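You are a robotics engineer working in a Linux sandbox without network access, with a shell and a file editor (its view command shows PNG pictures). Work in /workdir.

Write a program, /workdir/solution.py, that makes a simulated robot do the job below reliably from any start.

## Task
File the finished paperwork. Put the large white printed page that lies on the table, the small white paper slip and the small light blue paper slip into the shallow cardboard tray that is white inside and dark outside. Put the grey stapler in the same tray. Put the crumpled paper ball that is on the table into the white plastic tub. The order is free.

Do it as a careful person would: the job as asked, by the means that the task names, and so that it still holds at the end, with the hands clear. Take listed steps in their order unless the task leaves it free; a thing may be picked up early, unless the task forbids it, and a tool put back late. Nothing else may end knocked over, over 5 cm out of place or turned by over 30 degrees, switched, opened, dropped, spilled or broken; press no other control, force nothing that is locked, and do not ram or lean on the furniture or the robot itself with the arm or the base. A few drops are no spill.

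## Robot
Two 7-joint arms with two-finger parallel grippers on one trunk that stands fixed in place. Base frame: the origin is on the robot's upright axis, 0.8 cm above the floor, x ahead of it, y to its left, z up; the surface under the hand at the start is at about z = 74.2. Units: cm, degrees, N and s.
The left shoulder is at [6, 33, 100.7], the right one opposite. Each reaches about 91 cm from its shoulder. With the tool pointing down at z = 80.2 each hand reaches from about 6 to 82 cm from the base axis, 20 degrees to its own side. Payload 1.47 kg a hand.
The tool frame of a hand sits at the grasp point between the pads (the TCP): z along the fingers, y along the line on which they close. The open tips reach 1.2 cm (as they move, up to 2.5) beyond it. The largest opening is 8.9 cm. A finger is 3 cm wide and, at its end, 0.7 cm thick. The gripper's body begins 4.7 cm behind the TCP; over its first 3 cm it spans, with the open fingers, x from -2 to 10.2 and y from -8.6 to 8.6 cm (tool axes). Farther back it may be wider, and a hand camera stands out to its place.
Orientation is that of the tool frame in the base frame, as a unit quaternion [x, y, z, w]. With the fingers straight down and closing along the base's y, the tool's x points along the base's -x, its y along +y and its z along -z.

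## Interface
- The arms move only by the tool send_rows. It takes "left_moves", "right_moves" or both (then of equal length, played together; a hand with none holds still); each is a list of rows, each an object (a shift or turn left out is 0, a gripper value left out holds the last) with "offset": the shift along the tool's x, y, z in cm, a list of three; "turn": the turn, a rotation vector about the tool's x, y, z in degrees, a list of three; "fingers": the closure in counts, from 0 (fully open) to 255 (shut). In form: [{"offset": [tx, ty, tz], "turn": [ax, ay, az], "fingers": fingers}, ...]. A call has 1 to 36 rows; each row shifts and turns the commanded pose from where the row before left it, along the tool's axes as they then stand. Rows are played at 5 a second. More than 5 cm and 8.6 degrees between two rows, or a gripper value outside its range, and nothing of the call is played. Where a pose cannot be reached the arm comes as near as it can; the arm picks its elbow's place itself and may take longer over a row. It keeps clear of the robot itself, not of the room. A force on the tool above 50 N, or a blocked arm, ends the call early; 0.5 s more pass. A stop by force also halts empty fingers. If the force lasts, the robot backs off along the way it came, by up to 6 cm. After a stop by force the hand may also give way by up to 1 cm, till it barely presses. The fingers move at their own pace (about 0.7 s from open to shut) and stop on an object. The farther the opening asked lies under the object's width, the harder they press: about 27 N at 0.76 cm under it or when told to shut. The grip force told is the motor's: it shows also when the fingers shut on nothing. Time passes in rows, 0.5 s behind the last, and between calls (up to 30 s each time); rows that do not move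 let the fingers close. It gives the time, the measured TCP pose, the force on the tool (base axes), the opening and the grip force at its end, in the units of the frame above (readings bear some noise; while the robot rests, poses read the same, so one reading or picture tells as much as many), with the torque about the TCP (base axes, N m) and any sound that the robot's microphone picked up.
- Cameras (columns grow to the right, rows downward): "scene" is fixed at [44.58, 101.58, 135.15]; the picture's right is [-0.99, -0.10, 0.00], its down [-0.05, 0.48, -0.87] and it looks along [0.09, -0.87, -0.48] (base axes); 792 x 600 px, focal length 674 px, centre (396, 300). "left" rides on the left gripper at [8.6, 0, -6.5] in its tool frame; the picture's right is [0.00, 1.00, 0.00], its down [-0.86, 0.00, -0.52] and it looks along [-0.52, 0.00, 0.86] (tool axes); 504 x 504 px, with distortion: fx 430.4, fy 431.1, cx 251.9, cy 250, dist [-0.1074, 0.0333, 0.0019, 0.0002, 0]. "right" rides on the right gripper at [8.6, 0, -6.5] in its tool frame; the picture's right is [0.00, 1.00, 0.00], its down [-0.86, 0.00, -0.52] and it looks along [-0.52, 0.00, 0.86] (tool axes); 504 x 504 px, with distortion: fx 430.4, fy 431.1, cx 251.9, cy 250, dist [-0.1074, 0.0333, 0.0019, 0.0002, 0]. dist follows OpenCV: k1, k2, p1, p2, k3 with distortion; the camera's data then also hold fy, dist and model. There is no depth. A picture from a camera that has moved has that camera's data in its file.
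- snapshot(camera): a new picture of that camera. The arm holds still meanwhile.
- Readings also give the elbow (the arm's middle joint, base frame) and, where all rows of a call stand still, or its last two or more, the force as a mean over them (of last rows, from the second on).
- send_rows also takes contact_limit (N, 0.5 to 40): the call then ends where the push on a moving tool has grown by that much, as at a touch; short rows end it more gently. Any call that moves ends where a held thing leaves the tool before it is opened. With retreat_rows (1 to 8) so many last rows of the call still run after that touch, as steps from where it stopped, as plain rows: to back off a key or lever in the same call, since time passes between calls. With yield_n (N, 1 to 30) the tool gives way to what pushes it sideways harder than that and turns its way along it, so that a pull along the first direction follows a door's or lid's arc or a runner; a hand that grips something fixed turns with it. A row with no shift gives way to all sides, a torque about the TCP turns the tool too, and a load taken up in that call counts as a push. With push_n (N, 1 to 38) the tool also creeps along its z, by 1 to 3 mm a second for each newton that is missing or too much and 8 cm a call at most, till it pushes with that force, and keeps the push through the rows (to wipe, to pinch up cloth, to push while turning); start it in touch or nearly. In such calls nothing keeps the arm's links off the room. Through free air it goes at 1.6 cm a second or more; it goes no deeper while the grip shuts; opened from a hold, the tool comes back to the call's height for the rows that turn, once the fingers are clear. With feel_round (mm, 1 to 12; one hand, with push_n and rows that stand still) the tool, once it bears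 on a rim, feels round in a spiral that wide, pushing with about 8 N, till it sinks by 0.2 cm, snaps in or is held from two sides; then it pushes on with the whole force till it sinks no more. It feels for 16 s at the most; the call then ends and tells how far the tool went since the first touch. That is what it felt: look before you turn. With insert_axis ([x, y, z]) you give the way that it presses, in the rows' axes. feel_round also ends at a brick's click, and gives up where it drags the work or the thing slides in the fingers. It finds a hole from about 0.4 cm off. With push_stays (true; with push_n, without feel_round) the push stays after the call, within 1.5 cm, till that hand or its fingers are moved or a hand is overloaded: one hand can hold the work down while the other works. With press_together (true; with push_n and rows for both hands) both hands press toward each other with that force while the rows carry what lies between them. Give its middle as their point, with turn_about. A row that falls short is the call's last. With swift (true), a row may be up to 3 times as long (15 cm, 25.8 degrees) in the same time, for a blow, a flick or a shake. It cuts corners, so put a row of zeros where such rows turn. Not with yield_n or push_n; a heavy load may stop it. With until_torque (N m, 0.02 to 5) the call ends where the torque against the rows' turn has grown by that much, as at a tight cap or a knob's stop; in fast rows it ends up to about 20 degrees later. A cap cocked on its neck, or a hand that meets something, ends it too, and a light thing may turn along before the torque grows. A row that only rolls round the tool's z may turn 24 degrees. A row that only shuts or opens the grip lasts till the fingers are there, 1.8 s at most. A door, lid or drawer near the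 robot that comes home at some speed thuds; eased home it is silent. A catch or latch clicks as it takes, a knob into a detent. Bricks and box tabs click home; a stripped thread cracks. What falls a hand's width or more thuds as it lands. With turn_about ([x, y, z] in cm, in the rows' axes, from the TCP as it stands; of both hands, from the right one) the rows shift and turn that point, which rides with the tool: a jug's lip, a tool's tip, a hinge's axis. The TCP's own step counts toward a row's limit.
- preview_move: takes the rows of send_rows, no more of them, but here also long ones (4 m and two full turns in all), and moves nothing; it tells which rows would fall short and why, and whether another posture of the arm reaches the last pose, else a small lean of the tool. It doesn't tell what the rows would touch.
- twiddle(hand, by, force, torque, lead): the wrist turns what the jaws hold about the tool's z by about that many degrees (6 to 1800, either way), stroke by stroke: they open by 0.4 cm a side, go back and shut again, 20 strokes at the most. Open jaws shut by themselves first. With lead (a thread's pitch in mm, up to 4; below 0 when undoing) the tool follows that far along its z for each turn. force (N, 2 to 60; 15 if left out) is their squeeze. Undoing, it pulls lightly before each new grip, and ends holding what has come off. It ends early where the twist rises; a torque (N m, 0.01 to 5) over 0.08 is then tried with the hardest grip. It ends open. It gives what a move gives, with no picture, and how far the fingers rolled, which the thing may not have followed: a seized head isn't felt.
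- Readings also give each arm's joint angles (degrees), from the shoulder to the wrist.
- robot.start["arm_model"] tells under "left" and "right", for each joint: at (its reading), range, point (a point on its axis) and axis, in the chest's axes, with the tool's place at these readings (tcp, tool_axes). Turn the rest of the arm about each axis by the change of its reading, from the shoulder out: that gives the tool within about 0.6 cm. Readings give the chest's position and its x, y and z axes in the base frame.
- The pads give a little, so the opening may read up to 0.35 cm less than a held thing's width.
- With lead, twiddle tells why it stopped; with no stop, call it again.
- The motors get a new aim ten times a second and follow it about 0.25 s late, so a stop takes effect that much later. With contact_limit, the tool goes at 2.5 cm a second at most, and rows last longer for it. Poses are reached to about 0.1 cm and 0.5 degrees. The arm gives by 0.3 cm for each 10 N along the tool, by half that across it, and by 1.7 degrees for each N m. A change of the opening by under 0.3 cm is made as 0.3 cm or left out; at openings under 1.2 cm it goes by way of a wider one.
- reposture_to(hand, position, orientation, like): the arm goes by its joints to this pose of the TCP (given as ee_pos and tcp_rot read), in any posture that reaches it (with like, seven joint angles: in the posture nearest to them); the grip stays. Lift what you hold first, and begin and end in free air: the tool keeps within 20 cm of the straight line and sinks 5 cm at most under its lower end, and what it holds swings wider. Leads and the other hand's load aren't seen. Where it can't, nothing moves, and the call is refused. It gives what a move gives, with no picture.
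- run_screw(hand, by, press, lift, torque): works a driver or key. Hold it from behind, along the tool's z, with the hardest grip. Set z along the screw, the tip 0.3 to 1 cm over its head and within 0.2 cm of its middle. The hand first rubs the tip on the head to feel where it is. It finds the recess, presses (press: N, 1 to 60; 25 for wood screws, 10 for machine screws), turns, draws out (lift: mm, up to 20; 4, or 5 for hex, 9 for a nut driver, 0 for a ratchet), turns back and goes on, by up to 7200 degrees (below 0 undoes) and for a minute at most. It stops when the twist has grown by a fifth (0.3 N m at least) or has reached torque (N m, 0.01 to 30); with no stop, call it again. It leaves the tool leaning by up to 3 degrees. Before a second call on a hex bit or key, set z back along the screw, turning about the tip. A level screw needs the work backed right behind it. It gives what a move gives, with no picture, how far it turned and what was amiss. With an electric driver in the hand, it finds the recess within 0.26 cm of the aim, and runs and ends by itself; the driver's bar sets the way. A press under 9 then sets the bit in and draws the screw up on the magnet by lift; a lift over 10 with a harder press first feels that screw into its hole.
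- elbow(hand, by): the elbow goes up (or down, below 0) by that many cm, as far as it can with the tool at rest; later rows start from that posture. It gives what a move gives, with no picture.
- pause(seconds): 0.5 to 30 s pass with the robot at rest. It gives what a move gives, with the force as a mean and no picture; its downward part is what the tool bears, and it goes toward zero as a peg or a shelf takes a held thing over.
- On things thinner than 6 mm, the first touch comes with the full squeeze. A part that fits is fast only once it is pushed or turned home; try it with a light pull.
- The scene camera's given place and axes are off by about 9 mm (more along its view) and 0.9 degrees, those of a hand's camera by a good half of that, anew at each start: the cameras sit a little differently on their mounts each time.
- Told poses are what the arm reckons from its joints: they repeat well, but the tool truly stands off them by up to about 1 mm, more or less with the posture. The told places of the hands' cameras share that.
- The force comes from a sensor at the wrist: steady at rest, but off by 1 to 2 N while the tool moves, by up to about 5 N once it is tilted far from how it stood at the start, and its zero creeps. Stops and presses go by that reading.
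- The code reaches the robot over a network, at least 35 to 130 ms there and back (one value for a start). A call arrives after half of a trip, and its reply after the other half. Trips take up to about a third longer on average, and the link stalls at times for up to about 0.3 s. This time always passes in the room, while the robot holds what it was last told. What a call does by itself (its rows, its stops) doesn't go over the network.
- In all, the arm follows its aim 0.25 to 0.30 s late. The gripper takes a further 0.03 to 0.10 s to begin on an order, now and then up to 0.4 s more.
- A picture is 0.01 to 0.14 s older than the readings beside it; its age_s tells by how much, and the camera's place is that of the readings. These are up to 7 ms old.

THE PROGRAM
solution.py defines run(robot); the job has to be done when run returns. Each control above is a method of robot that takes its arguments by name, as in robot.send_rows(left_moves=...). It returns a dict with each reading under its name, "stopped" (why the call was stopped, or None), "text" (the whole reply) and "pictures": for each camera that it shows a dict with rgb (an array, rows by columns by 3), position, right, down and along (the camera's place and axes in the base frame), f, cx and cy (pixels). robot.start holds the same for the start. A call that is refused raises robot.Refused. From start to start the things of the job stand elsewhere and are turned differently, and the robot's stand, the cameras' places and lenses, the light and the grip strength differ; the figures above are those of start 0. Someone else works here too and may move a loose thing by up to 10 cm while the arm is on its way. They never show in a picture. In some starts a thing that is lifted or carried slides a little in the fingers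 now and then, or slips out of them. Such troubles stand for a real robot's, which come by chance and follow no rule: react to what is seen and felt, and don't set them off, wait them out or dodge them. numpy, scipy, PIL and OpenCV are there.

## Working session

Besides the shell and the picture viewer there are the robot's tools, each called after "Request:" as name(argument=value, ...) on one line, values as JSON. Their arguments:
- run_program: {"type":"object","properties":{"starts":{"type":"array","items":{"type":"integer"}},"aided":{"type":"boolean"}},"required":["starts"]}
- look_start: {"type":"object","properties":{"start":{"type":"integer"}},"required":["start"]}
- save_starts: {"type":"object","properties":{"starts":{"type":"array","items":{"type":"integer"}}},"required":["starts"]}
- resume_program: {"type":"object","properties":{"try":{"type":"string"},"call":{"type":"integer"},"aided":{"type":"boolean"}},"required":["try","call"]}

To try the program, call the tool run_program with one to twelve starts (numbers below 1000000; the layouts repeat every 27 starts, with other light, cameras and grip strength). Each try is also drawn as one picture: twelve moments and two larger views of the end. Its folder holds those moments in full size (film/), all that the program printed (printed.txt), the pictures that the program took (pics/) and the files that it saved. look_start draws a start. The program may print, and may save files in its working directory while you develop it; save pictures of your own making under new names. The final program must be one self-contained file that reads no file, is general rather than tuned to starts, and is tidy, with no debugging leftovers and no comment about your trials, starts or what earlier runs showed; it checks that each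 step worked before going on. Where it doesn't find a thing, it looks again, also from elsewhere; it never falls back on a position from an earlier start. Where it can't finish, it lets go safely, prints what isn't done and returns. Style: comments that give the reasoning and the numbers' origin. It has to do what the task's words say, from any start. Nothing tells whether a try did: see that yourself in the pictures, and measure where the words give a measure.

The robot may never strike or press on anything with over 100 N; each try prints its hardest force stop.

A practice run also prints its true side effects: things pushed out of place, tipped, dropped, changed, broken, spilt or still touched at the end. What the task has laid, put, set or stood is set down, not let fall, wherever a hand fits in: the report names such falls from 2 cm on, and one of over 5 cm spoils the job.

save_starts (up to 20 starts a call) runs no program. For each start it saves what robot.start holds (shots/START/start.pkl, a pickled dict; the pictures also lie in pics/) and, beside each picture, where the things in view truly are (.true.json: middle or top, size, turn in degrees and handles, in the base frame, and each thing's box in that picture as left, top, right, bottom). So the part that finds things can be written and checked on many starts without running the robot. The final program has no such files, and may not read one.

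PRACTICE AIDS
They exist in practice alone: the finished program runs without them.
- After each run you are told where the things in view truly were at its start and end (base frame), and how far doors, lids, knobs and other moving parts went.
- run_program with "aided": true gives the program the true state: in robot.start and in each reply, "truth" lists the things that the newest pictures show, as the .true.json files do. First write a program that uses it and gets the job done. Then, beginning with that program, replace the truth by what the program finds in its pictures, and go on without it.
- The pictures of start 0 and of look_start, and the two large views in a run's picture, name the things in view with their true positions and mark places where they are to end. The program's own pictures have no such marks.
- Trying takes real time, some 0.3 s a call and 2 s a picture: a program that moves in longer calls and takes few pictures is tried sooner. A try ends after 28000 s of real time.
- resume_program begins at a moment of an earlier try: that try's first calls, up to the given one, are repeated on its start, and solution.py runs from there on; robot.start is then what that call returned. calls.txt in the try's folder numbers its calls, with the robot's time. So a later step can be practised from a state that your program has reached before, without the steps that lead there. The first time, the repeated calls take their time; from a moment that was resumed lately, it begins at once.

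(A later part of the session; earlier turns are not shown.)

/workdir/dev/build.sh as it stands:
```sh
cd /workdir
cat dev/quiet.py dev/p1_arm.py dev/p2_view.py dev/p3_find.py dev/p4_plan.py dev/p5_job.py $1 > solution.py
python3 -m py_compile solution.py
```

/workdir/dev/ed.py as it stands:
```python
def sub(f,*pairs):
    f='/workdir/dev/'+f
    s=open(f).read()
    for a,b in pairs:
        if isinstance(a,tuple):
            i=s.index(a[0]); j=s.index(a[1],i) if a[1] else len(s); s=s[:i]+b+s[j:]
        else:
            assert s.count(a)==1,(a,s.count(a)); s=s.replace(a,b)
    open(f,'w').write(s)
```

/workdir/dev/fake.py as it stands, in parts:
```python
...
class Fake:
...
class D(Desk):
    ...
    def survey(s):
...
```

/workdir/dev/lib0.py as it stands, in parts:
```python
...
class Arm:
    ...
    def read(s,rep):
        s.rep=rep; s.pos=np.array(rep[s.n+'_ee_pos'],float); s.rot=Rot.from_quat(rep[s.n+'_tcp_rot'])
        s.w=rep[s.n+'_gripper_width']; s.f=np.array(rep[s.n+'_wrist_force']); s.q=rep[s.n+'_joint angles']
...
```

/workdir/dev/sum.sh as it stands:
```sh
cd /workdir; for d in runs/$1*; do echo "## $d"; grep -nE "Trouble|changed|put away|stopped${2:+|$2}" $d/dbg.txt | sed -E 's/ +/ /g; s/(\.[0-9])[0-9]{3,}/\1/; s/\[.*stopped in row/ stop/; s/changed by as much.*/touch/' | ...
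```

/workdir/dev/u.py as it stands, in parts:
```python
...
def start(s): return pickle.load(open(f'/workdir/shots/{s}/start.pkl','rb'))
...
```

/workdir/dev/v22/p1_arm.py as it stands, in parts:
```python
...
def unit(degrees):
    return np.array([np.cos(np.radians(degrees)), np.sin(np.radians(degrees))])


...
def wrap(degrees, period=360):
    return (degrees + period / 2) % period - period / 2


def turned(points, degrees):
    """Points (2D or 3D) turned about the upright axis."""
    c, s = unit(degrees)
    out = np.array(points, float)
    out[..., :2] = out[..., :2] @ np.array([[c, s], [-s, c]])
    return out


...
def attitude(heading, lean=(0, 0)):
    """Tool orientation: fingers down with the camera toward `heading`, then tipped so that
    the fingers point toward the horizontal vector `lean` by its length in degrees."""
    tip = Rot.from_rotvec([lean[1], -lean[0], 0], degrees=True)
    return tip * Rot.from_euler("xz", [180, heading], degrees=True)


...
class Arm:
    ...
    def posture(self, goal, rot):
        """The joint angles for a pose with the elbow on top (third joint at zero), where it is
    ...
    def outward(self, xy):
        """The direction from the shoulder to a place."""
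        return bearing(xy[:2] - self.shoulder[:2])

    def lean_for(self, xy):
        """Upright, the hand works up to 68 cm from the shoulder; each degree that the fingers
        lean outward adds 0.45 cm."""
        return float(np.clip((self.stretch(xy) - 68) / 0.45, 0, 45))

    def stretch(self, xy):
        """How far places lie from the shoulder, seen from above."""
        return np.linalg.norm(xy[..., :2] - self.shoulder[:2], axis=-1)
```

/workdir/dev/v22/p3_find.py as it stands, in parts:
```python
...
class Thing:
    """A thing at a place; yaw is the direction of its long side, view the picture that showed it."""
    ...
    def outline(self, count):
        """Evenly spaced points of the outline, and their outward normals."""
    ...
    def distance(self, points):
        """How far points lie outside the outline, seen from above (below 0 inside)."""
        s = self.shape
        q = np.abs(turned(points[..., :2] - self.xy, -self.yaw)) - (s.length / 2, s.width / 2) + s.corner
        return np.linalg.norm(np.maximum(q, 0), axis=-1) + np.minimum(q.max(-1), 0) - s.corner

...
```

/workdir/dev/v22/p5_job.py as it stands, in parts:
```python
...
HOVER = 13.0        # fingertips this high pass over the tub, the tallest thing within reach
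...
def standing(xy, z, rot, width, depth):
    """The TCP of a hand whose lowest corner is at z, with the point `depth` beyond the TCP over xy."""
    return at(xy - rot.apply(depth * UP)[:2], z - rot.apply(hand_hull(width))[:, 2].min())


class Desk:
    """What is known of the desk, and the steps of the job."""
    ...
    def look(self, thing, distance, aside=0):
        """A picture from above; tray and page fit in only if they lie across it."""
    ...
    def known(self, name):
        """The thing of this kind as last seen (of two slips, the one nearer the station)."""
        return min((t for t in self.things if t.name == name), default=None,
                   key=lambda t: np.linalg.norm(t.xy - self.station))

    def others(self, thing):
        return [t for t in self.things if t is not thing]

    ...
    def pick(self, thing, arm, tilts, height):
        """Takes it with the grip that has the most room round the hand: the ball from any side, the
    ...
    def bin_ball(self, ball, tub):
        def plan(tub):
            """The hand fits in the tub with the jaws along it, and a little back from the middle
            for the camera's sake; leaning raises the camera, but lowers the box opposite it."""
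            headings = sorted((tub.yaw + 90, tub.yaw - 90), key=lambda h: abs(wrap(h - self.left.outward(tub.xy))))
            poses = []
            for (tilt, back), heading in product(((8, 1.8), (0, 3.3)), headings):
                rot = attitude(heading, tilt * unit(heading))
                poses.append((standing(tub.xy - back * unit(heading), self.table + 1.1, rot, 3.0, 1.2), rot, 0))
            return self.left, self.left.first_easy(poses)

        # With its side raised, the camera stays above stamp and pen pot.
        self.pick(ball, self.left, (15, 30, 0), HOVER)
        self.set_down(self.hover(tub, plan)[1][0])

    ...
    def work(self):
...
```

Request:
run_program(starts=[226,231,232,233,234,235,236,237,238,239,240,241])

```text
start 226: the program ran to its end; ended at 354 s after 167 calls; force stops 0; side effects: none; picture: runs/022_start226/film.png
truly, at the start (base frame, cm): first printed page middle [35.2, -39.0, 75.9], its own corners [[46.8, -21.8, 75.9], [25.3, -20.7, 75.9], [23.5, -56.3, 76.3], [45.1, -57.4, 76.1]], 100% lying open; cardboard tray top [68.0, -37.2, 76.2], turned 178.0 degrees; loose job slip middle [40.1, -13.2, 76.0], its own corners [[34.6, -16.5, 75.9], [45.1, -17.3, 75.9], [45.6, -9.9, 75.9], [35.2, -9.1, 76.0]], 100% lying open; loose order slip middle [66.3, -8.2, 76.0], its own corners [[62.7, -2.9, 75.9], [62.5, -13.4, 75.9], [69.9, -13.5, 75.9], [70.1, -3.0, 75.9]], 100% lying open; stapler middle [45.0, -65.4, 76.7], turned -92.0 degrees; paper ball middle [30.7, -8.5, 78.0], turned -177.0 degrees; white tub middle [42.8, 4.8, 80.9], turned 173.0 degrees
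truly, at the end (base frame, cm): first printed page middle [67.9, -37.3, 76.3], its own corners [[79.7, -20.1, 76.1], [58.1, -18.9, 76.1], [56.2, -54.4, 76.7], [77.7, -55.7, 76.6]], 100% lying open; cardboard tray top [68.0, -37.2, 76.2], turned 178.0 degrees; loose job slip middle [68.2, -28.3, 76.3], its own corners [[71.7, -33.7, 76.3], [72.1, -23.2, 76.2], [64.7, -23.0, 76.2], [64.4, -33.5, 76.3]], 100% lying open; loose order slip middle [67.6, -40.2, 76.4], its own corners [[64.1, -34.8, 76.3], [63.7, -45.3, 76.4], [71.1, -45.5, 76.4], [71.5, -35.1, 76.3]], 100% lying open; stapler middle [67.0, -50.3, 77.2], turned -92.0 degrees; paper ball middle [43.0, 7.9, 78.3], turned 49.0 degrees; white tub middle [42.8, 4.8, 80.9], turned 173.0 degrees
truly, parts that move: stapler arm turns from 0 (shut) to 5 (open) degrees: -0 at the start, -0 to -0 on the way, -0 at the end; staple carrier turns from 0 (shut) to 10 (open) degrees: -0 at the start, -0 to -0 on the way, -0 at the end; staple magazine slides from 0 (shut) to 60 (open) mm: 0 at the start, 0 to 0 on the way, -0 at the end; ink pad lid turns from 0 (shut) to 178 (open) degrees: 178 at the start, 178 to 178 on the way, 178 at the end; punch lever turns from 0 (shut) to 17 (open) degrees: -0 at the start, -0 to -0 on the way, -0 at the end; punch pins slides from 0 (shut) to 9 (open) mm: -0 at the start, -0 to -0 on the way, -0 at the end

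start 231: the program ran to its end; ended at 381 s after 178 calls; force stops 0; side effects: none; picture: runs/022_start231/film.png
truly, at the start (base frame, cm): first printed page middle [33.8, -24.7, 75.7], its own corners [[45.4, -7.4, 75.7], [23.8, -6.4, 75.7], [22.3, -42.0, 76.1], [43.8, -42.9, 75.9]], 100% lying open; cardboard tray top [63.4, -24.5, 76.0], turned -7.0 degrees; loose job slip middle [38.6, 1.2, 75.8], its own corners [[33.2, -2.2, 75.7], [43.6, -2.9, 75.7], [44.1, 4.5, 75.7], [33.7, 5.2, 75.7]], 100% lying open; loose order slip middle [64.8, 6.4, 75.8], its own corners [[61.2, 11.7, 75.7], [61.0, 1.2, 75.7], [68.4, 1.1, 75.7], [68.6, 11.6, 75.7]], 100% lying open; stapler middle [43.8, -51.0, 76.5], turned -92.0 degrees; paper ball middle [51.1, 7.7, 77.7], turned -174.0 degrees; white tub middle [33.6, 32.6, 80.7], turned 26.0 degrees; cardboard tray middle [63.0, -25.3, 78.2], turned -7.0 degrees; stapler arm middle [43.7, -51.0, 79.7], turned to -0.0 degrees (shut 0.0, open 5.0); staple carrier middle [43.8, -51.0, 78.5], turned to -0.0 degrees (shut 0.0, open 10.0); staple magazine middle [42.1, -50.9, 78.1], slid to 0.0 (shut 0.0, open 6.0)
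truly, at the end (base frame, cm): first printed page middle [63.2, -24.8, 76.1], its own corners [[76.3, -8.6, 76.2], [54.9, -5.6, 75.9], [50.0, -40.9, 76.2], [71.4, -43.9, 76.4]], 100% lying open; cardboard tray top [63.3, -24.5, 76.0], turned -7.0 degrees; loose job slip middle [64.6, -15.8, 76.1], its own corners [[67.6, -21.5, 76.2], [68.9, -11.0, 76.2], [61.5, -10.2, 76.0], [60.3, -20.6, 76.1]], 100% lying open; loose order slip middle [63.0, -27.8, 76.1], its own corners [[66.0, -33.5, 76.2], [67.4, -23.1, 76.2], [60.0, -22.1, 76.1], [58.7, -32.6, 76.0]], 100% lying open; stapler middle [61.4, -37.4, 76.9], turned -92.0 degrees; paper ball middle [32.6, 34.9, 78.0], turned 151.0 degrees; white tub middle [33.7, 32.6, 80.7], turned 26.0 degrees
truly, parts that move: stapler arm turns from 0 (shut) to 5 (open) degrees: -0 at the start, -0 to -0 on the way, -0 at the end; staple carrier turns from 0 (shut) to 10 (open) degrees: -0 at the start, -0 to -0 on the way, -0 at the end; staple magazine slides from 0 (shut) to 60 (open) mm: 0 at the start, 0 to 0 on the way, -0 at the end; punch lever turns from 0 (shut) to 17 (open) degrees: -0 at the start, -0 to -0 on the way, -0 at the end; ink pad lid turns from 0 (shut) to 178 (open) degrees: 178 at the start, 178 to 178 on the way, 178 at the end

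start 232: the program ran to its end; ended at 413 s after 182 calls; force stops 0; side effects: none; picture: runs/022_start232/film.png
truly, at the start (base frame, cm): first printed page middle [33.9, -20.7, 75.0], its own corners [[45.4, -3.3, 75.0], [23.8, -2.5, 75.0], [22.5, -38.1, 75.4], [44.0, -38.9, 75.2]], 100% lying open; cardboard tray top [66.7, -18.5, 75.3], turned 179.0 degrees; loose job slip middle [38.6, 5.2, 75.1], its own corners [[33.1, 1.8, 75.0], [43.6, 1.2, 75.0], [44.0, 8.6, 75.0], [33.6, 9.2, 75.1]], 100% lying open; loose order slip middle [64.7, 10.5, 75.1], its own corners [[61.1, 15.8, 75.0], [61.0, 5.3, 75.0], [68.4, 5.3, 75.0], [68.5, 15.7, 75.0]], 100% lying open; stapler middle [44.1, -47.0, 75.8], turned -91.0 degrees; paper ball middle [57.1, 19.8, 77.1], turned 23.0 degrees; white tub middle [31.5, 36.0, 80.0], turned 119.0 degrees
truly, at the end (base frame, cm): first printed page middle [66.5, -18.7, 75.4], its own corners [[78.2, -1.5, 75.3], [56.6, -0.4, 75.2], [54.8, -35.9, 75.8], [76.3, -37.0, 75.7]], 100% lying open; cardboard tray top [66.7, -18.5, 75.3], turned 179.0 degrees; loose job slip middle [67.0, -9.9, 75.4], its own corners [[70.5, -15.2, 75.4], [70.8, -4.7, 75.3], [63.4, -4.5, 75.3], [63.1, -15.0, 75.4]], 100% lying open; loose order slip middle [66.5, -21.7, 75.5], its own corners [[62.9, -16.4, 75.4], [62.6, -26.9, 75.5], [70.0, -27.1, 75.5], [70.3, -16.6, 75.4]], 100% lying open; stapler middle [65.7, -31.5, 76.3], turned -92.0 degrees; paper ball middle [33.6, 36.9, 77.4], turned -114.0 degrees; white tub middle [31.5, 36.0, 80.0], turned 119.0 degrees
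truly, parts that move: stapler arm turns from 0 (shut) to 5 (open) degrees: -0 at the start, -0 to -0 on the way, -0 at the end; staple carrier turns from 0 (shut) to 10 (open) degrees: -0 at the start, -0 to -0 on the way, -0 at the end; staple magazine slides from 0 (shut) to 60 (open) mm: 0 at the start, 0 to 0 on the way, -0 at the end; punch lever turns from 0 (shut) to 17 (open) degrees: -0 at the start, -0 to -0 on the way, -0 at the end; punch pins slides from 0 (shut) to 9 (open) mm: -0 at the start, -0 to -0 on the way, -0 at the end; ink pad lid turns from 0 (shut) to 178 (open) degrees: 178 at the start, 178 to 178 on the way, 178 at the end

start 233: the program ran to its end; ended at 405 s after 179 calls; force stops 0; side effects: none; picture: runs/022_start233/film.png
truly, at the start (base frame, cm): first printed page middle [40.3, -23.1, 75.4], its own corners [[52.7, -6.4, 75.4], [31.2, -4.4, 75.4], [27.9, -39.8, 75.8], [49.4, -41.8, 75.6]], 100% lying open; cardboard tray top [73.2, -22.7, 75.7], turned 175.0 degrees; loose job slip middle [46.3, 2.5, 75.5], its own corners [[40.7, -0.6, 75.4], [51.1, -1.8, 75.4], [52.0, 5.5, 75.4], [41.6, 6.8, 75.4]], 100% lying open; loose order slip middle [72.7, 6.4, 75.5], its own corners [[69.4, 11.8, 75.4], [68.7, 1.4, 75.4], [76.1, 0.9, 75.4], [76.8, 11.4, 75.4]], 100% lying open; stapler middle [48.9, -49.9, 76.2], turned -95.0 degrees; paper ball middle [56.4, 0.2, 77.4], turned -172.0 degrees; white tub middle [53.8, 23.7, 80.4], turned -143.0 degrees; stapler arm middle [48.8, -49.9, 79.4], turned to -0.0 degrees (shut 0.0, open 5.0); staple magazine middle [47.3, -49.8, 77.8], slid to 0.0 (shut 0.0, open 6.0); staple carrier middle [48.9, -49.9, 78.2], turned to -0.0 degrees (shut 0.0, open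 10.0)
truly, at the end (base frame, cm): first printed page middle [72.7, -22.9, 75.8], its own corners [[84.8, -5.9, 75.6], [63.2, -4.4, 75.6], [60.7, -39.9, 76.2], [82.2, -41.4, 76.1]], 100% lying open; cardboard tray top [72.7, -22.7, 75.7], turned 176.0 degrees; loose job slip middle [73.4, -13.9, 75.8], its own corners [[76.7, -19.5, 75.8], [77.6, -9.0, 75.7], [70.2, -8.4, 75.7], [69.3, -18.8, 75.8]], 100% lying open; loose order slip middle [72.5, -25.5, 75.8], its own corners [[69.2, -20.0, 75.8], [68.4, -30.5, 75.8], [75.7, -31.1, 75.8], [76.6, -20.6, 75.8]], 99% lying open; stapler middle [70.7, -35.4, 76.7], turned -94.0 degrees; paper ball middle [52.3, 25.0, 77.7], turned 164.0 degrees; white tub middle [53.8, 23.6, 80.4], turned -143.0 degrees
truly, parts that move: stapler arm turns from 0 (shut) to 5 (open) degrees: -0 at the start, -0 to -0 on the way, -0 at the end; staple magazine slides from 0 (shut) to 60 (open) mm: 0 at the start, 0 to 0 on the way, -0 at the end; staple carrier turns from 0 (shut) to 10 (open) degrees: -0 at the start, -0 to -0 on the way, -0 at the end; punch lever turns from 0 (shut) to 17 (open) degrees: -0 at the start, -0 to -0 on the way, -0 at the end; ink pad lid turns from 0 (shut) to 178 (open) degrees: 178 at the start, 178 to 178 on the way, 178 at the end

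start 234: the program ran to its end; ended at 386 s after 179 calls; force stops 0; side effects: none; picture: runs/022_start234/film.png
truly, at the start (base frame, cm): first printed page middle [37.4, -23.1, 75.1], its own corners [[48.4, -5.4, 75.1], [26.8, -5.2, 75.1], [26.4, -40.7, 75.4], [47.9, -41.0, 75.2]], 100% lying open; cardboard tray top [64.3, -21.9, 75.4], turned 4.0 degrees; loose job slip middle [41.4, 2.9, 75.1], its own corners [[36.0, -0.6, 75.1], [46.5, -1.0, 75.1], [46.8, 6.4, 75.1], [36.3, 6.8, 75.1]], 100% lying open; loose order slip middle [67.4, 8.9, 75.1], its own corners [[63.6, 14.1, 75.1], [63.8, 3.6, 75.1], [71.2, 3.7, 75.1], [71.0, 14.2, 75.1]], 100% lying open; stapler middle [48.2, -49.1, 75.9], turned -90.0 degrees; paper ball middle [65.9, 20.8, 77.1], turned -31.0 degrees; white tub middle [35.4, 29.4, 80.1], turned -158.0 degrees
truly, at the end (base frame, cm): first printed page middle [64.2, -21.9, 75.4], its own corners [[73.7, -3.3, 75.6], [52.1, -4.9, 75.3], [54.7, -40.4, 75.6], [76.3, -38.8, 75.7]], 100% lying open; cardboard tray top [64.3, -21.9, 75.4], turned 4.0 degrees; loose job slip middle [63.8, -12.8, 75.5], its own corners [[67.9, -17.8, 75.5], [67.2, -7.4, 75.5], [59.8, -7.8, 75.4], [60.5, -18.3, 75.4]], 100% lying open; loose order slip middle [64.6, -24.9, 75.5], its own corners [[68.6, -29.8, 75.5], [67.9, -19.4, 75.5], [60.5, -19.9, 75.4], [61.2, -30.4, 75.4]], 100% lying open; stapler middle [63.9, -34.8, 76.2], turned -90.0 degrees; paper ball middle [34.3, 31.7, 77.4], turned -88.0 degrees; white tub middle [35.4, 29.4, 80.1], turned -158.0 degrees
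truly, parts that move: stapler arm turns from 0 (shut) to 5 (open) degrees: -0 at the start, -0 to -0 on the way, -0 at the end; staple carrier turns from 0 (shut) to 10 (open) degrees: -0 at the start, -0 to -0 on the way, -0 at the end; punch lever turns from 0 (shut) to 17 (open) degrees: -0 at the start, -0 to -0 on the way, -0 at the end; ink pad lid turns from 0 (shut) to 178 (open) degrees: 178 at the start, 178 to 178 on the way, 178 at the end; staple magazine slides from 0 (shut) to 60 (open) mm: -0 at the start, -0 to -0 on the way, -0 at the end

start 235: the program ran to its end; ended at 403 s after 183 calls; force stops 0; side effects: none; picture: runs/022_start235/film.png
truly, at the start (base frame, cm): first printed page middle [34.4, -17.3, 74.5], its own corners [[45.4, 0.4, 74.5], [23.8, 0.6, 74.5], [23.5, -34.9, 74.8], [45.0, -35.1, 74.6]], 100% lying open; cardboard tray top [67.1, -14.1, 74.8], turned -180.0 degrees; loose job slip middle [38.3, 8.8, 74.5], its own corners [[33.0, 5.2, 74.5], [43.4, 4.9, 74.5], [43.7, 12.3, 74.5], [33.2, 12.6, 74.5]], 100% lying open; loose order slip middle [64.3, 14.8, 74.5], its own corners [[60.5, 20.0, 74.5], [60.7, 9.5, 74.5], [68.1, 9.7, 74.5], [67.9, 20.2, 74.5]], 100% lying open; stapler middle [45.3, -43.2, 75.3], turned -90.0 degrees; paper ball middle [54.7, 30.8, 76.5], turned 143.0 degrees; white tub middle [33.1, 37.1, 79.5], turned 62.0 degrees
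truly, at the end (base frame, cm): first printed page middle [66.8, -13.9, 74.8], its own corners [[77.5, 4.0, 74.7], [55.9, 3.9, 74.7], [56.1, -31.7, 75.3], [77.7, -31.6, 75.1]], 100% lying open; cardboard tray top [67.1, -14.1, 74.8], turned -180.0 degrees; loose job slip middle [67.2, -5.0, 74.8], its own corners [[70.9, -10.3, 74.8], [70.9, 0.2, 74.7], [63.5, 0.3, 74.7], [63.5, -10.2, 74.8]], 100% lying open; loose order slip middle [67.1, -17.2, 74.9], its own corners [[63.4, -11.9, 74.8], [63.4, -22.4, 74.9], [70.8, -22.4, 74.9], [70.8, -11.9, 74.8]], 100% lying open; stapler middle [66.8, -26.9, 75.7], turned -90.0 degrees; paper ball middle [30.9, 38.5, 76.8], turned 119.0 degrees; white tub middle [33.2, 37.1, 79.5], turned 62.0 degrees
truly, parts that move: stapler arm turns from 0 (shut) to 5 (open) degrees: -0 at the start, -0 to -0 on the way, -0 at the end; staple carrier turns from 0 (shut) to 10 (open) degrees: -0 at the start, -0 to -0 on the way, -0 at the end; staple magazine slides from 0 (shut) to 60 (open) mm: 0 at the start, 0 to 0 on the way, -0 at the end; ink pad lid turns from 0 (shut) to 178 (open) degrees: 178 at the start, 178 to 178 on the way, 178 at the end; punch lever turns from 0 (shut) to 17 (open) degrees: -0 at the start, -0 to -0 on the way, -0 at the end

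start 236: the program ran to its end; ended at 386 s after 177 calls; force stops 0; side effects: none; picture: runs/022_start236/film.png
truly, at the start (base frame, cm): first printed page middle [39.1, -14.7, 74.1], its own corners [[48.5, 3.9, 74.1], [26.9, 2.2, 74.1], [29.8, -33.2, 74.4], [51.3, -31.5, 74.2]], 100% lying open; cardboard tray top [65.2, -12.5, 74.3], turned 3.0 degrees; loose job slip middle [40.7, 11.6, 74.1], its own corners [[35.7, 7.6, 74.1], [46.2, 8.2, 74.1], [45.8, 15.6, 74.1], [35.3, 15.0, 74.1]], 100% lying open; loose order slip middle [66.1, 20.0, 74.1], its own corners [[61.8, 24.8, 74.1], [63.0, 14.3, 74.1], [70.3, 15.1, 74.1], [69.2, 25.6, 74.1]], 100% lying open; stapler middle [52.3, -39.6, 74.8], turned -85.0 degrees; paper ball middle [59.5, 14.0, 76.1], turned 179.0 degrees; white tub middle [32.8, 36.4, 79.0], turned 134.0 degrees; cardboard tray middle [65.0, -13.3, 76.5], turned 3.0 degrees
truly, at the end (base frame, cm): first printed page middle [65.2, -12.5, 74.4], its own corners [[74.9, 5.9, 74.5], [53.3, 4.6, 74.2], [55.5, -31.0, 74.6], [77.1, -29.6, 74.7]], 100% lying open; cardboard tray top [65.2, -12.5, 74.3], turned 3.0 degrees; loose job slip middle [64.8, -4.0, 74.5], its own corners [[68.8, -9.0, 74.5], [68.3, 1.5, 74.5], [60.9, 1.1, 74.4], [61.4, -9.4, 74.4]], 100% lying open; loose order slip middle [65.5, -15.5, 74.4], its own corners [[61.5, -10.5, 74.4], [62.0, -21.0, 74.4], [69.4, -20.6, 74.5], [68.9, -10.1, 74.5]], 100% lying open; stapler middle [65.9, -25.4, 75.2], turned -85.0 degrees; paper ball middle [31.0, 34.5, 76.4], turned -103.0 degrees; white tub middle [32.8, 36.4, 79.0], turned 134.0 degrees
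truly, parts that move: stapler arm turns from 0 (shut) to 5 (open) degrees: -0 at the start, -0 to -0 on the way, -0 at the end; staple carrier turns from 0 (shut) to 10 (open) degrees: -0 at the start, -0 to -0 on the way, -0 at the end; staple magazine slides from 0 (shut) to 60 (open) mm: 0 at the start, 0 to 0 on the way, -0 at the end; punch lever turns from 0 (shut) to 17 (open) degrees: -0 at the start, -0 to -0 on the way, -0 at the end; ink pad lid turns from 0 (shut) to 178 (open) degrees: 178 at the start, 178 to 178 on the way, 178 at the end

start 237: the program ran to its end; ended at 390 s after 179 calls; force stops 0; side effects: none; picture: runs/022_start237/film.png
truly, at the start (base frame, cm): first printed page middle [34.1, -27.3, 76.0], its own corners [[45.7, -10.0, 76.0], [24.1, -9.0, 76.0], [22.5, -44.6, 76.3], [44.1, -45.5, 76.1]], 100% lying open; cardboard tray top [66.9, -25.3, 76.3], turned 178.0 degrees; loose job slip middle [38.9, -1.4, 76.0], its own corners [[33.4, -4.8, 76.0], [43.9, -5.5, 76.0], [44.4, 1.9, 76.0], [33.9, 2.6, 76.0]], 100% lying open; loose order slip middle [65.1, 3.7, 76.0], its own corners [[61.5, 9.0, 76.0], [61.3, -1.5, 76.0], [68.7, -1.6, 76.0], [68.9, 8.9, 76.0]], 100% lying open; stapler middle [44.0, -53.6, 76.8], turned -92.0 degrees; paper ball middle [48.9, 21.1, 78.0], turned -87.0 degrees; white tub middle [36.1, 28.5, 81.0], turned 85.0 degrees
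truly, at the end (base frame, cm): first printed page middle [66.9, -25.4, 76.3], its own corners [[78.5, -8.2, 76.2], [57.0, -7.1, 76.2], [55.2, -42.6, 76.8], [76.7, -43.7, 76.6]], 100% lying open; cardboard tray top [66.9, -25.3, 76.3], turned 178.0 degrees; loose job slip middle [67.2, -16.6, 76.3], its own corners [[70.7, -22.0, 76.3], [71.1, -11.5, 76.2], [63.7, -11.2, 76.2], [63.3, -21.7, 76.3]], 100% lying open; loose order slip middle [66.8, -28.3, 76.4], its own corners [[63.3, -22.9, 76.3], [62.9, -33.4, 76.4], [70.3, -33.6, 76.4], [70.6, -23.1, 76.3]], 100% lying open; stapler middle [66.0, -38.2, 77.2], turned -93.0 degrees; paper ball middle [34.4, 28.8, 78.3], turned -73.0 degrees; white tub middle [36.1, 28.5, 81.0], turned 85.0 degrees
truly, parts that move: stapler arm turns from 0 (shut) to 5 (open) degrees: -0 at the start, -0 to -0 on the way, -0 at the end; staple carrier turns from 0 (shut) to 10 (open) degrees: -0 at the start, -0 to -0 on the way, -0 at the end; staple magazine slides from 0 (shut) to 60 (open) mm: 0 at the start, 0 to 0 on the way, -0 at the end; punch lever turns from 0 (shut) to 17 (open) degrees: -0 at the start, -0 to -0 on the way, -0 at the end; ink pad lid turns from 0 (shut) to 178 (open) degrees: 178 at the start, 178 to 178 on the way, 178 at the end

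start 238: the program ran to its end; ended at 384 s after 177 calls; force stops 0; side effects: none; picture: runs/022_start238/film.png
truly, at the start (base frame, cm): first printed page middle [36.0, -21.9, 74.5], its own corners [[47.4, -4.5, 74.5], [25.8, -3.7, 74.5], [24.6, -39.3, 74.9], [46.1, -40.0, 74.7]], 100% lying open; cardboard tray top [68.8, -19.6, 74.8], turned 179.0 degrees; loose job slip middle [40.6, 4.0, 74.6], its own corners [[35.1, 0.6, 74.5], [45.6, 0.0, 74.5], [46.0, 7.4, 74.5], [35.5, 8.0, 74.5]], 100% lying open; loose order slip middle [66.7, 9.4, 74.6], its own corners [[63.0, 14.7, 74.5], [63.0, 4.2, 74.5], [70.4, 4.2, 74.5], [70.4, 14.7, 74.5]], 100% lying open; stapler middle [46.2, -48.1, 75.3], turned -91.0 degrees; paper ball middle [65.1, 22.8, 76.5], turned -161.0 degrees; white tub middle [42.3, 30.3, 79.5], turned 96.0 degrees; cardboard tray middle [69.1, -18.7, 77.0], turned 179.0 degrees; stapler arm middle [46.1, -48.1, 78.5], turned to -0.0 degrees (shut 0.0, open 5.0); staple carrier middle [46.2, -48.1, 77.3], turned to -0.0 degrees (shut 0.0, open 10.0); staple magazine middle [44.5, -48.1, 76.9], slid to 0.0 (shut 0.0, open 6.0)
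truly, at the end (base frame, cm): first printed page middle [68.6, -19.7, 74.9], its own corners [[79.9, -2.2, 74.7], [58.4, -1.5, 74.7], [57.2, -37.1, 75.3], [78.8, -37.8, 75.2]], 100% lying open; cardboard tray top [68.8, -19.6, 74.8], turned 179.0 degrees; loose job slip middle [68.9, -10.8, 74.9], its own corners [[72.5, -16.2, 74.9], [72.8, -5.7, 74.8], [65.4, -5.4, 74.8], [65.1, -15.9, 74.9]], 100% lying open; loose order slip middle [68.6, -22.9, 75.0], its own corners [[65.1, -17.5, 74.9], [64.8, -28.0, 75.0], [72.2, -28.2, 75.0], [72.5, -17.7, 74.9]], 100% lying open; stapler middle [67.8, -32.6, 75.8], turned -91.0 degrees; paper ball middle [39.8, 30.2, 76.8], turned -154.0 degrees; white tub middle [42.4, 30.3, 79.5], turned 96.0 degrees
truly, parts that move: stapler arm turns from 0 (shut) to 5 (open) degrees: -0 at the start, -0 to -0 on the way, -0 at the end; staple carrier turns from 0 (shut) to 10 (open) degrees: -0 at the start, -0 to -0 on the way, -0 at the end; staple magazine slides from 0 (shut) to 60 (open) mm: 0 at the start, 0 to 0 on the way, -0 at the end; punch lever turns from 0 (shut) to 17 (open) degrees: -0 at the start, -0 to -0 on the way, -0 at the end; ink pad lid turns from 0 (shut) to 178 (open) degrees: 178 at the start, 178 to 178 on the way, 178 at the end

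start 239: the program ran to its end; ended at 346 s after 166 calls; force stops 0; side effects: none; picture: runs/022_start239/film.png
truly, at the start (base frame, cm): first printed page middle [35.1, -38.2, 75.8], its own corners [[47.3, -21.4, 75.8], [25.8, -19.6, 75.8], [22.9, -55.0, 76.2], [44.4, -56.8, 76.0]], 100% lying open; cardboard tray top [68.0, -37.5, 76.1], turned 176.0 degrees; loose job slip middle [40.9, -12.5, 75.9], its own corners [[35.3, -15.7, 75.8], [45.7, -16.8, 75.8], [46.5, -9.4, 75.8], [36.1, -8.3, 75.8]], 100% lying open; loose order slip middle [67.3, -8.4, 75.8], its own corners [[63.8, -3.0, 75.8], [63.3, -13.4, 75.8], [70.7, -13.8, 75.8], [71.2, -3.3, 75.8]], 100% lying open; stapler middle [44.0, -64.9, 76.6], turned -94.0 degrees; paper ball middle [68.4, 0.2, 77.8], turned 86.0 degrees; white tub middle [48.2, 8.5, 80.8], turned 34.0 degrees
truly, at the end (base frame, cm): first printed page middle [67.8, -37.4, 76.1], its own corners [[80.0, -20.6, 76.0], [58.5, -18.8, 76.0], [55.5, -54.2, 76.6], [77.0, -56.0, 76.4]], 100% lying open; cardboard tray top [68.0, -37.5, 76.1], turned 176.0 degrees; loose job slip middle [68.3, -28.9, 76.1], its own corners [[71.6, -34.5, 76.2], [72.4, -24.0, 76.1], [65.0, -23.4, 76.1], [64.2, -33.9, 76.2]], 100% lying open; loose order slip middle [67.5, -40.6, 76.2], its own corners [[70.8, -46.1, 76.2], [71.5, -35.6, 76.2], [64.2, -35.1, 76.2], [63.5, -45.6, 76.2]], 100% lying open; stapler middle [65.5, -50.5, 77.1], turned -94.0 degrees; paper ball middle [47.4, 9.8, 78.1], turned 55.0 degrees; white tub middle [48.3, 8.5, 80.8], turned 34.0 degrees
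truly, parts that move: stapler arm turns from 0 (shut) to 5 (open) degrees: -0 at the start, -0 to -0 on the way, -0 at the end; staple carrier turns from 0 (shut) to 10 (open) degrees: -0 at the start, -0 to -0 on the way, -0 at the end; staple magazine slides from 0 (shut) to 60 (open) mm: 0 at the start, 0 to 0 on the way, -0 at the end; ink pad lid turns from 0 (shut) to 178 (open) degrees: 178 at the start, 178 to 178 on the way, 178 at the end; punch lever turns from 0 (shut) to 17 (open) degrees: -0 at the start, -0 to -0 on the way, -0 at the end; punch pins slides from 0 (shut) to 9 (open) mm: -0 at the start, -0 to -0 on the way, -0 at the end

start 240: the program ran to its end; ended at 408 s after 180 calls; force stops 0; side effects: none; picture: runs/022_start240/film.png
truly, at the start (base frame, cm): first printed page middle [34.0, -17.8, 74.8], its own corners [[44.7, 0.1, 74.8], [23.1, -0.1, 74.8], [23.3, -35.6, 75.1], [44.9, -35.5, 74.9]], 100% lying open; cardboard tray top [66.7, -14.2, 75.1], turned -179.0 degrees; loose job slip middle [37.6, 8.3, 74.8], its own corners [[32.3, 4.7, 74.8], [42.8, 4.5, 74.8], [42.9, 11.9, 74.8], [32.4, 12.1, 74.8]], 100% lying open; loose order slip middle [63.5, 14.7, 74.8], its own corners [[59.6, 19.8, 74.8], [60.0, 9.3, 74.8], [67.4, 9.6, 74.8], [67.0, 20.1, 74.8]], 100% lying open; stapler middle [45.3, -43.6, 75.5], turned -89.0 degrees; paper ball middle [58.0, 25.8, 76.8], turned 93.0 degrees; white tub middle [33.5, 39.3, 79.7], turned 166.0 degrees
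truly, at the end (base frame, cm): first printed page middle [66.6, -14.4, 75.1], its own corners [[77.3, 3.5, 75.0], [55.7, 3.3, 75.0], [56.0, -32.2, 75.6], [77.6, -32.1, 75.4]], 100% lying open; cardboard tray top [66.7, -14.2, 75.1], turned -179.0 degrees; loose job slip middle [66.4, -5.0, 75.1], its own corners [[70.1, -10.2, 75.1], [70.0, 0.3, 75.0], [62.6, 0.2, 75.0], [62.7, -10.3, 75.1]], 100% lying open; loose order slip middle [66.5, -17.2, 75.2], its own corners [[62.7, -12.0, 75.1], [62.9, -22.5, 75.2], [70.3, -22.4, 75.2], [70.1, -11.9, 75.1]], 100% lying open; stapler middle [66.3, -27.2, 76.0], turned -89.0 degrees; paper ball middle [32.9, 37.6, 77.1], turned -174.0 degrees; white tub middle [33.5, 39.3, 79.8], turned 166.0 degrees
truly, parts that move: stapler arm turns from 0 (shut) to 5 (open) degrees: -0 at the start, -0 to -0 on the way, -0 at the end; staple carrier turns from 0 (shut) to 10 (open) degrees: -0 at the start, -0 to -0 on the way, -0 at the end; staple magazine slides from 0 (shut) to 60 (open) mm: 0 at the start, 0 to 0 on the way, -0 at the end; punch lever turns from 0 (shut) to 17 (open) degrees: -0 at the start, -0 to -0 on the way, -0 at the end; ink pad lid turns from 0 (shut) to 178 (open) degrees: 178 at the start, 178 to 178 on the way, 178 at the end

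start 241: the program ran to its end; ended at 387 s after 179 calls; force stops 0; side effects: none; picture: runs/022_start241/film.png
truly, at the start (base frame, cm): first printed page middle [36.3, -28.1, 74.9], its own corners [[48.4, -11.2, 74.9], [26.8, -9.6, 74.9], [24.2, -45.1, 75.2], [45.7, -46.7, 75.0]], 100% lying open; cardboard tray top [69.2, -27.1, 75.2], turned 176.0 degrees; loose job slip middle [41.9, -2.4, 74.9], its own corners [[36.3, -5.6, 74.9], [46.7, -6.6, 74.9], [47.4, 0.8, 74.9], [37.0, 1.8, 74.9]], 100% lying open; loose order slip middle [68.2, 2.0, 74.9], its own corners [[64.7, 7.4, 74.9], [64.3, -3.1, 74.9], [71.6, -3.4, 74.9], [72.1, 7.1, 74.9]], 100% lying open; stapler middle [45.5, -54.7, 75.7], turned -93.0 degrees; paper ball middle [67.4, 16.0, 76.9], turned 3.0 degrees; white tub middle [39.7, 18.6, 79.9], turned -77.0 degrees
truly, at the end (base frame, cm): first printed page middle [69.1, -27.2, 75.2], its own corners [[80.9, -10.0, 75.1], [59.3, -8.8, 75.1], [57.3, -44.3, 75.7], [78.9, -45.5, 75.5]], 100% lying open; cardboard tray top [69.2, -27.1, 75.2], turned 176.0 degrees; loose job slip middle [69.7, -18.5, 75.2], its own corners [[73.1, -24.0, 75.2], [73.7, -13.5, 75.1], [66.3, -13.1, 75.1], [65.7, -23.5, 75.2]], 100% lying open; loose order slip middle [68.8, -30.4, 75.3], its own corners [[65.4, -25.0, 75.2], [64.9, -35.5, 75.3], [72.2, -35.9, 75.3], [72.8, -25.4, 75.2]], 100% lying open; stapler middle [67.7, -40.0, 76.1], turned -94.0 degrees; paper ball middle [38.1, 18.5, 77.2], turned 30.0 degrees; white tub middle [39.8, 18.5, 79.9], turned -77.0 degrees
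truly, parts that move: stapler arm turns from 0 (shut) to 5 (open) degrees: -0 at the start, -0 to -0 on the way, -0 at the end; staple carrier turns from 0 (shut) to 10 (open) degrees: -0 at the start, -0 to -0 on the way, -0 at the end; staple magazine slides from 0 (shut) to 60 (open) mm: 0 at the start, 0 to 0 on the way, -0 at the end; punch lever turns from 0 (shut) to 17 (open) degrees: -0 at the start, -0 to -0 on the way, -0 at the end; ink pad lid turns from 0 (shut) to 178 (open) degrees: 178 at the start, 178 to 178 on the way, 178 at the end
```

```bash
cd /workdir/dev && sh sum.sh 022 | sed -E 's/[0-9]+: changed //g'; mkdir -p v22 && cp p?_*.py v22/; grep -B8 -E '^(102|106|112) ' /tmp/f_b.txt | cut -c1-120 | grep -vE '^(9|10[013-57-9]|11[01])[0-9]* [0-9]+ [0-9]+'; grep -n "watch tray" ../runs/022_start233/dbg.txt; grep -n "seen tray" ../runs/022_start233/dbg.txt
```

```text
## runs/022_start226
35: left 78.1  stop 33 (left hand): the force on the tool touch|19.8|186.3|16.4|19.6|15.5|186:All is put away.|
## runs/022_start231
35: left 76.2  stop 33 (left hand): the force on the tool touch|16.776|203.472|19.0|29.232|17.7|197:All is put away.|
## runs/022_start232
35: left 79.6  stop 33 (left hand): the force on the tool touch|22.5|178.9|17.3|19.3|15.3|201:All is put away.|
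## runs/022_start233
24.3|204.8|20.9|24.8|16.8|203:All is put away.|
## runs/022_start234
19.152|190.6|20.1|24.84|18.1|198:All is put away.|
## runs/022_start235
37: left 77.0  stop 33 (left hand): the force on the tool touch|20.1|190.7|20.1|19.4|15.8|202:All is put away.|
## runs/022_start236
33: left 71.4  stop 33 (left hand): the force on the tool touch|18.8|184.8|20.2|20.088|16.128|197:All is put away.|
## runs/022_start237
19.9|189.072|16.848|20.5|191: right 380.4  stop 19 (right hand): the force on the tool touch|17.6|198:All is put away.|
## runs/022_start238
35: left 72.0  stop 33 (left hand): the force on the tool touch|20.5|202.0|19.2|26.7|17.208|196:All is put away.|
## runs/022_start239
34: left 70.5  stop 33 (left hand): the force on the tool touch|20.7|211.4|18.4|25.9|17.8|185:All is put away.|
## runs/022_start240
35: left 77.5  stop 33 (left hand): the force on the tool touch|24.3|179.6|11.9|18.288|16.0|199:All is put away.|
## runs/022_start241
35: left 73.4  stop 33 (left hand): the force on the tool touch|24.912|204.1|19.6|22.8|16.6|198:All is put away.|
   HARD right file_slip 1016 [79. -8. 79.] [-37.  27.  36.] None
   HARD right file_slip 1017 [79. -8. 79.] [-37.  27.  36.] None
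   HARD right <lambda> 1061 [ 73. -39.  81.] [ 4. -3. 45.] [-20.  77.  -0.  27.  41.  96. -26.]
Trouble with the ball: a place is out of the left hand's reach
102 122 1316 4 [ 35. -22.] 6
--
Trouble with the ball: a place is out of the left hand's reach
Trouble with the ball: a place is out of the left hand's reach
Trouble with the ball: a place is out of the left hand's reach
Trouble with the ball: a place is out of the left hand's reach
Trouble with the ball: a place is out of the left hand's reach
Trouble with the ball: a place is out of the left hand's reach
Not put away: ball
106 132 1313 9 [ 50. -41.] -7
Trouble with the ball: a place is out of the left hand's reach
112 123 1357 4 [ 34. -13.] 5
71:   watch tray 0.77 0.35 0.06 0.29
116:   watch tray 0.75 0.36 0.03 0.28
176:   watch tray 0.81 0.26 0.07 0.07
195:   watch tray 0.83 0.32 0.09 0.22
46:   seen tray 73.26 -21.86 84.7 0.87
80:   seen tray 72.72 -21.83 84.9 0.86
122:   seen tray 72.7 -21.65 85.0 0.84
183:   seen tray 72.72 -21.79 85.0 0.86
200:   seen tray 72.88 -21.76 85.0 0.86
```

View /workdir/runs/022_start233/film.png

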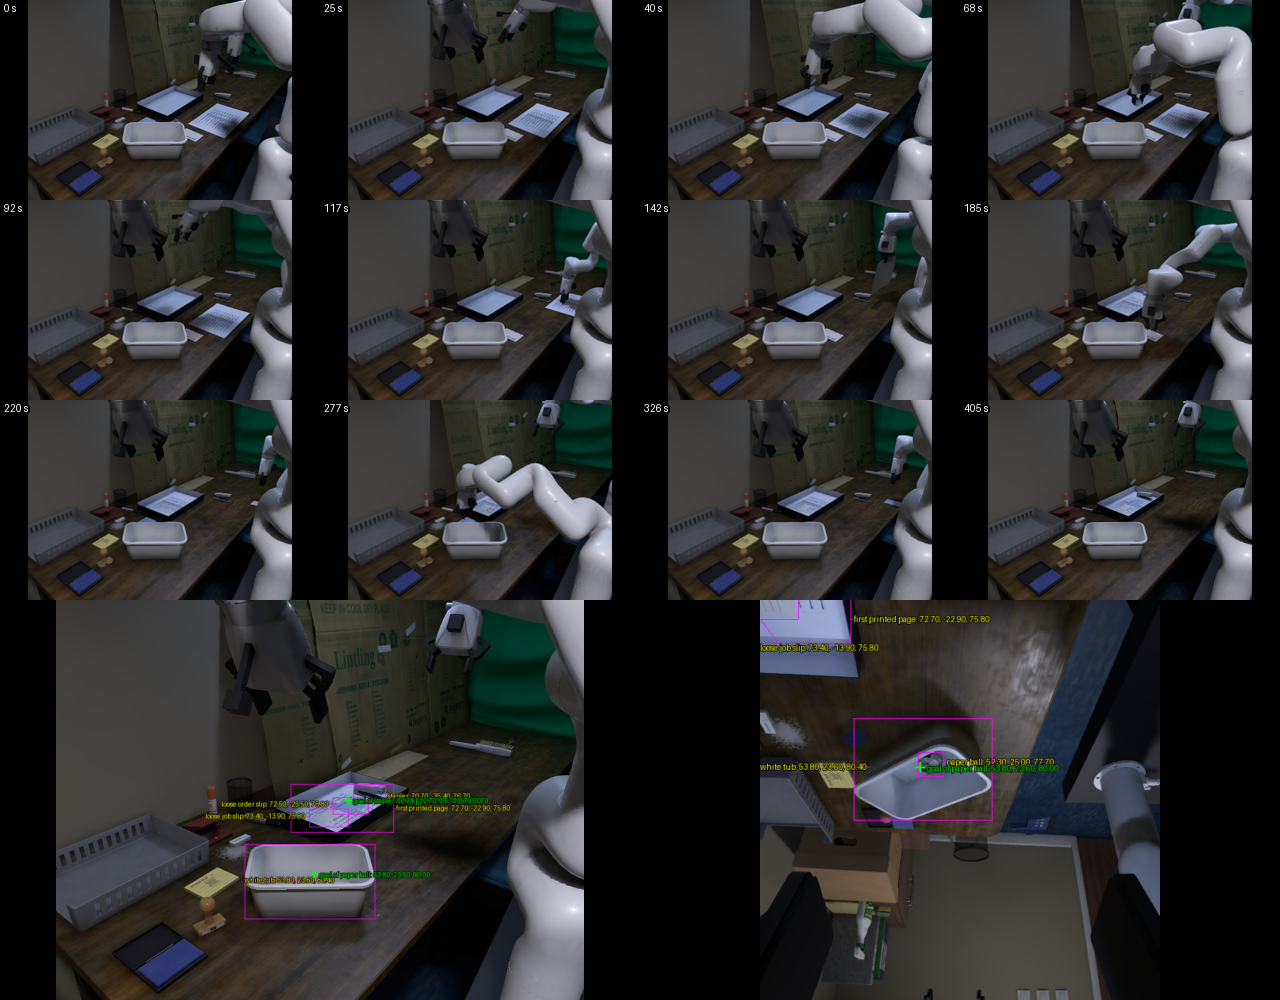

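```bash
cd /workdir/dev && cat > t_e.py <<'E'
import sys,traceback; A=sys.argv[1:]; sys.argv=sys.argv[:1]
exec(open('/workdir/dev/fake.py').read().split("if __name__")[0])
print=lambda *a: None
np.set_printoptions(precision=1,suppress=True)
for n in map(int,A):
    r=Fake(n%27); d=r.desk=D(r); d.n=d.seed=n; d.survey(); b,t=d.known('ball'),d.known('tub')
    builtins.print(n,b.xy,t.xy,t.yaw,d.left.stretch(b.xy),d.left.stretch(t.xy))
    try: d.bin_ball(b,t)
    except Trouble: builtins.print([f.name for f in traceback.extract_tb(sys.exc_info()[2])])
builtins.print(d.left.model['range'])
for s in (18,20,22,24,26):
    builtins.print(s,[d.left.posture(np.array([6+s,33,78.]),attitude(h,8*unit(h))) for h in (0,90)])
E
python3 t_e.py 102 106 112
```

```text
102 [42.5 28. ] [28.8 33.4] 93.3473922968731 36.84460852178003 22.761623950335487
['<module>', 'bin_ball', 'hover', 'plan', 'first_easy']
106 [82.7  2.1] [55.1  5.9] -79.5338128575595 82.70561622118248 56.12726249125773
['<module>', 'bin_ball', 'pick', 'hover', 'plan', 'first_easy']
112 [52.6 35.7] [30.1 33.1] -84.20021273715352 46.656554792767984 24.147416481063736
['<module>', 'bin_ball', 'hover', 'plan', 'first_easy']
[[-175.0, 175.0], [-116.0, 118.0], [-175.0, 175.0], [-3.0, 181.0], [-175.0, 175.0], [-95.0, 178.0], [-175.0, 175.0]]
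18 [None, None]
20 [None, None]
22 [None, None]
24 [None, array([  3.4, -20.6,  -0. , 174.1, -17.2,  28.1, 108.7])]
26 [None, array([  3. , -15.9,   0. , 170.3, -17.7,  27.2, 108.9])]
```

```bash
cd /workdir/dev && cat > /tmp/e.py <<'E'
from ed import sub
sub('p5_job.py',
(('''            for the camera's sake; leaning''','''                poses.append((standing(tub.xy'''),
'''            for the camera's sake; leaning raises the camera, but lowers the box opposite it. There
            is room to stand 25 degrees askew, which gets the last joint off its end."""
            headings = sorted((tub.yaw + 90, tub.yaw - 90), key=lambda h: abs(wrap(h - self.left.outward(tub.xy))))
            poses = []
            for skew, (tilt, back), heading in product((0, 25, -25), ((8, 1.8), (0, 3.3)), headings):
                rot = attitude(heading + skew, tilt * unit(heading))
'''),
('''        # With its side raised, the camera stays above stamp and pen pot.
        self.pick(ball, self.left, (15, 30, 0), HOVER)
''','''        # With its side raised, the camera stays above stamp and pen pot. A far ball needs more lean.
        self.pick(ball, self.left, (15, 30, 0) if self.left.lean_for(ball.xy) < 15 else (30, 45), HOVER)
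'''))
E
python3 - <<'E'
import sys; sys.path.insert(0,'.'); exec(open('/tmp/e.py').read())
E
sh build.sh
cat > t_e.py <<'E'
import sys,traceback; A=sys.argv[1:]; sys.argv=sys.argv[:1]
exec(open('/workdir/dev/fake.py').read().split("if __name__")[0])
print=lambda *a: None
np.set_printoptions(precision=0,suppress=True)
for n in range(*map(int,A)):
    r=Fake(n%27); d=r.desk=D(r); d.n=d.seed=n; d.survey(); b,t,p=d.known('ball'),d.known('tub'),d.known('page'); g=np.random.default_rng(n)
    while 1:
        t.xy=p.xy+turned(g.uniform([-8,38],[22,65]),d.inward); t.yaw=g.uniform(0,180); b.xy=p.xy+turned(g.uniform([-10,20],[32,60]),d.inward)
        if t.distance(b.xy)>3.5 and ((t.outline(24)[0]-d.station)@unit(d.inward)).min()>-2: break
    try:
        d.look(t,52); d.look(b,30); d.bin_ball(b,t)
    except Trouble as e: builtins.print(n,b.xy,t.xy,round(t.yaw),d.left.stretch(b.xy).round(),d.left.stretch(t.xy).round(),[f.name for f in traceback.extract_tb(sys.exc_info()[2])][1:])
E
export OMP_NUM_THREADS=1 OPENBLAS_NUM_THREADS=1; (python3 t_e.py 100 350 > /tmp/g1 2>&1 & python3 t_e.py 350 600 > /tmp/g2 2>&1; wait); cat /tmp/g1 /tmp/g2 | head -40
```

```text
106 [66. 16.] [76. -4.] 22 62.0 79.0 ['bin_ball', 'hover', 'plan', 'first_easy']
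191 [62. 27.] [78. 41.] 18 56.0 72.0 ['bin_ball', 'hover', 'plan', 'first_easy']
   HARD left travel 181 [76. 46. 91.] [91. -0.  8.] [-8. 61.  0. 33. -8. 85. 84.]
275 [49. 41.] [77. 41.] 6 43.0 71.0 ['bin_ball', 'hover', 'plan', 'first_easy']
299 [ 79. -13.] [58.  9.] 32 87.0 57.0 ['look', 'first_easy']
452 [ 74. -17.] [63. 14.] 60 85.0 60.0 ['look', 'first_easy']
488 [52. 19.] [19. 20.] 95 48.0 18.0 ['bin_ball', 'hover', 'plan', 'first_easy']
542 [47. 31.] [80. 47.] 4 41.0 75.0 ['bin_ball', 'hover', 'plan', 'first_easy']
```

```bash
cd /workdir/dev && cat > x_move.py <<'E'


def run(robot):
    import zlib
    d=Desk(robot); g=np.random.default_rng(zlib.crc32(robot.start['pictures']['scene']['rgb'].tobytes()))
    hover=Desk.hover
    def bad(s,thing,plan,*a):
        if g.random()<0.6:
            for _ in range(50):
                v=g.uniform(3,10)*unit(g.uniform(0,360)); t=Thing(thing.name,thing.xy+v,thing.yaw)
                if (t.xy-s.station)@unit(s.inward)>(8 if t.large else 3) and (t.name!='tray' or t.xy[0]<80) and all(o.distance(t.outline(24)[0]).min()>0 for o in s.others(thing) if o is not s.load):
                    thing.xy=t.xy; print('Trouble STALE',thing.name,v.round()); break
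        return hover(s,thing,plan,*a)
    Desk.hover=bad
    d.work()
E
sh build.sh dev/x_move.py
```

```text
(no output)
```

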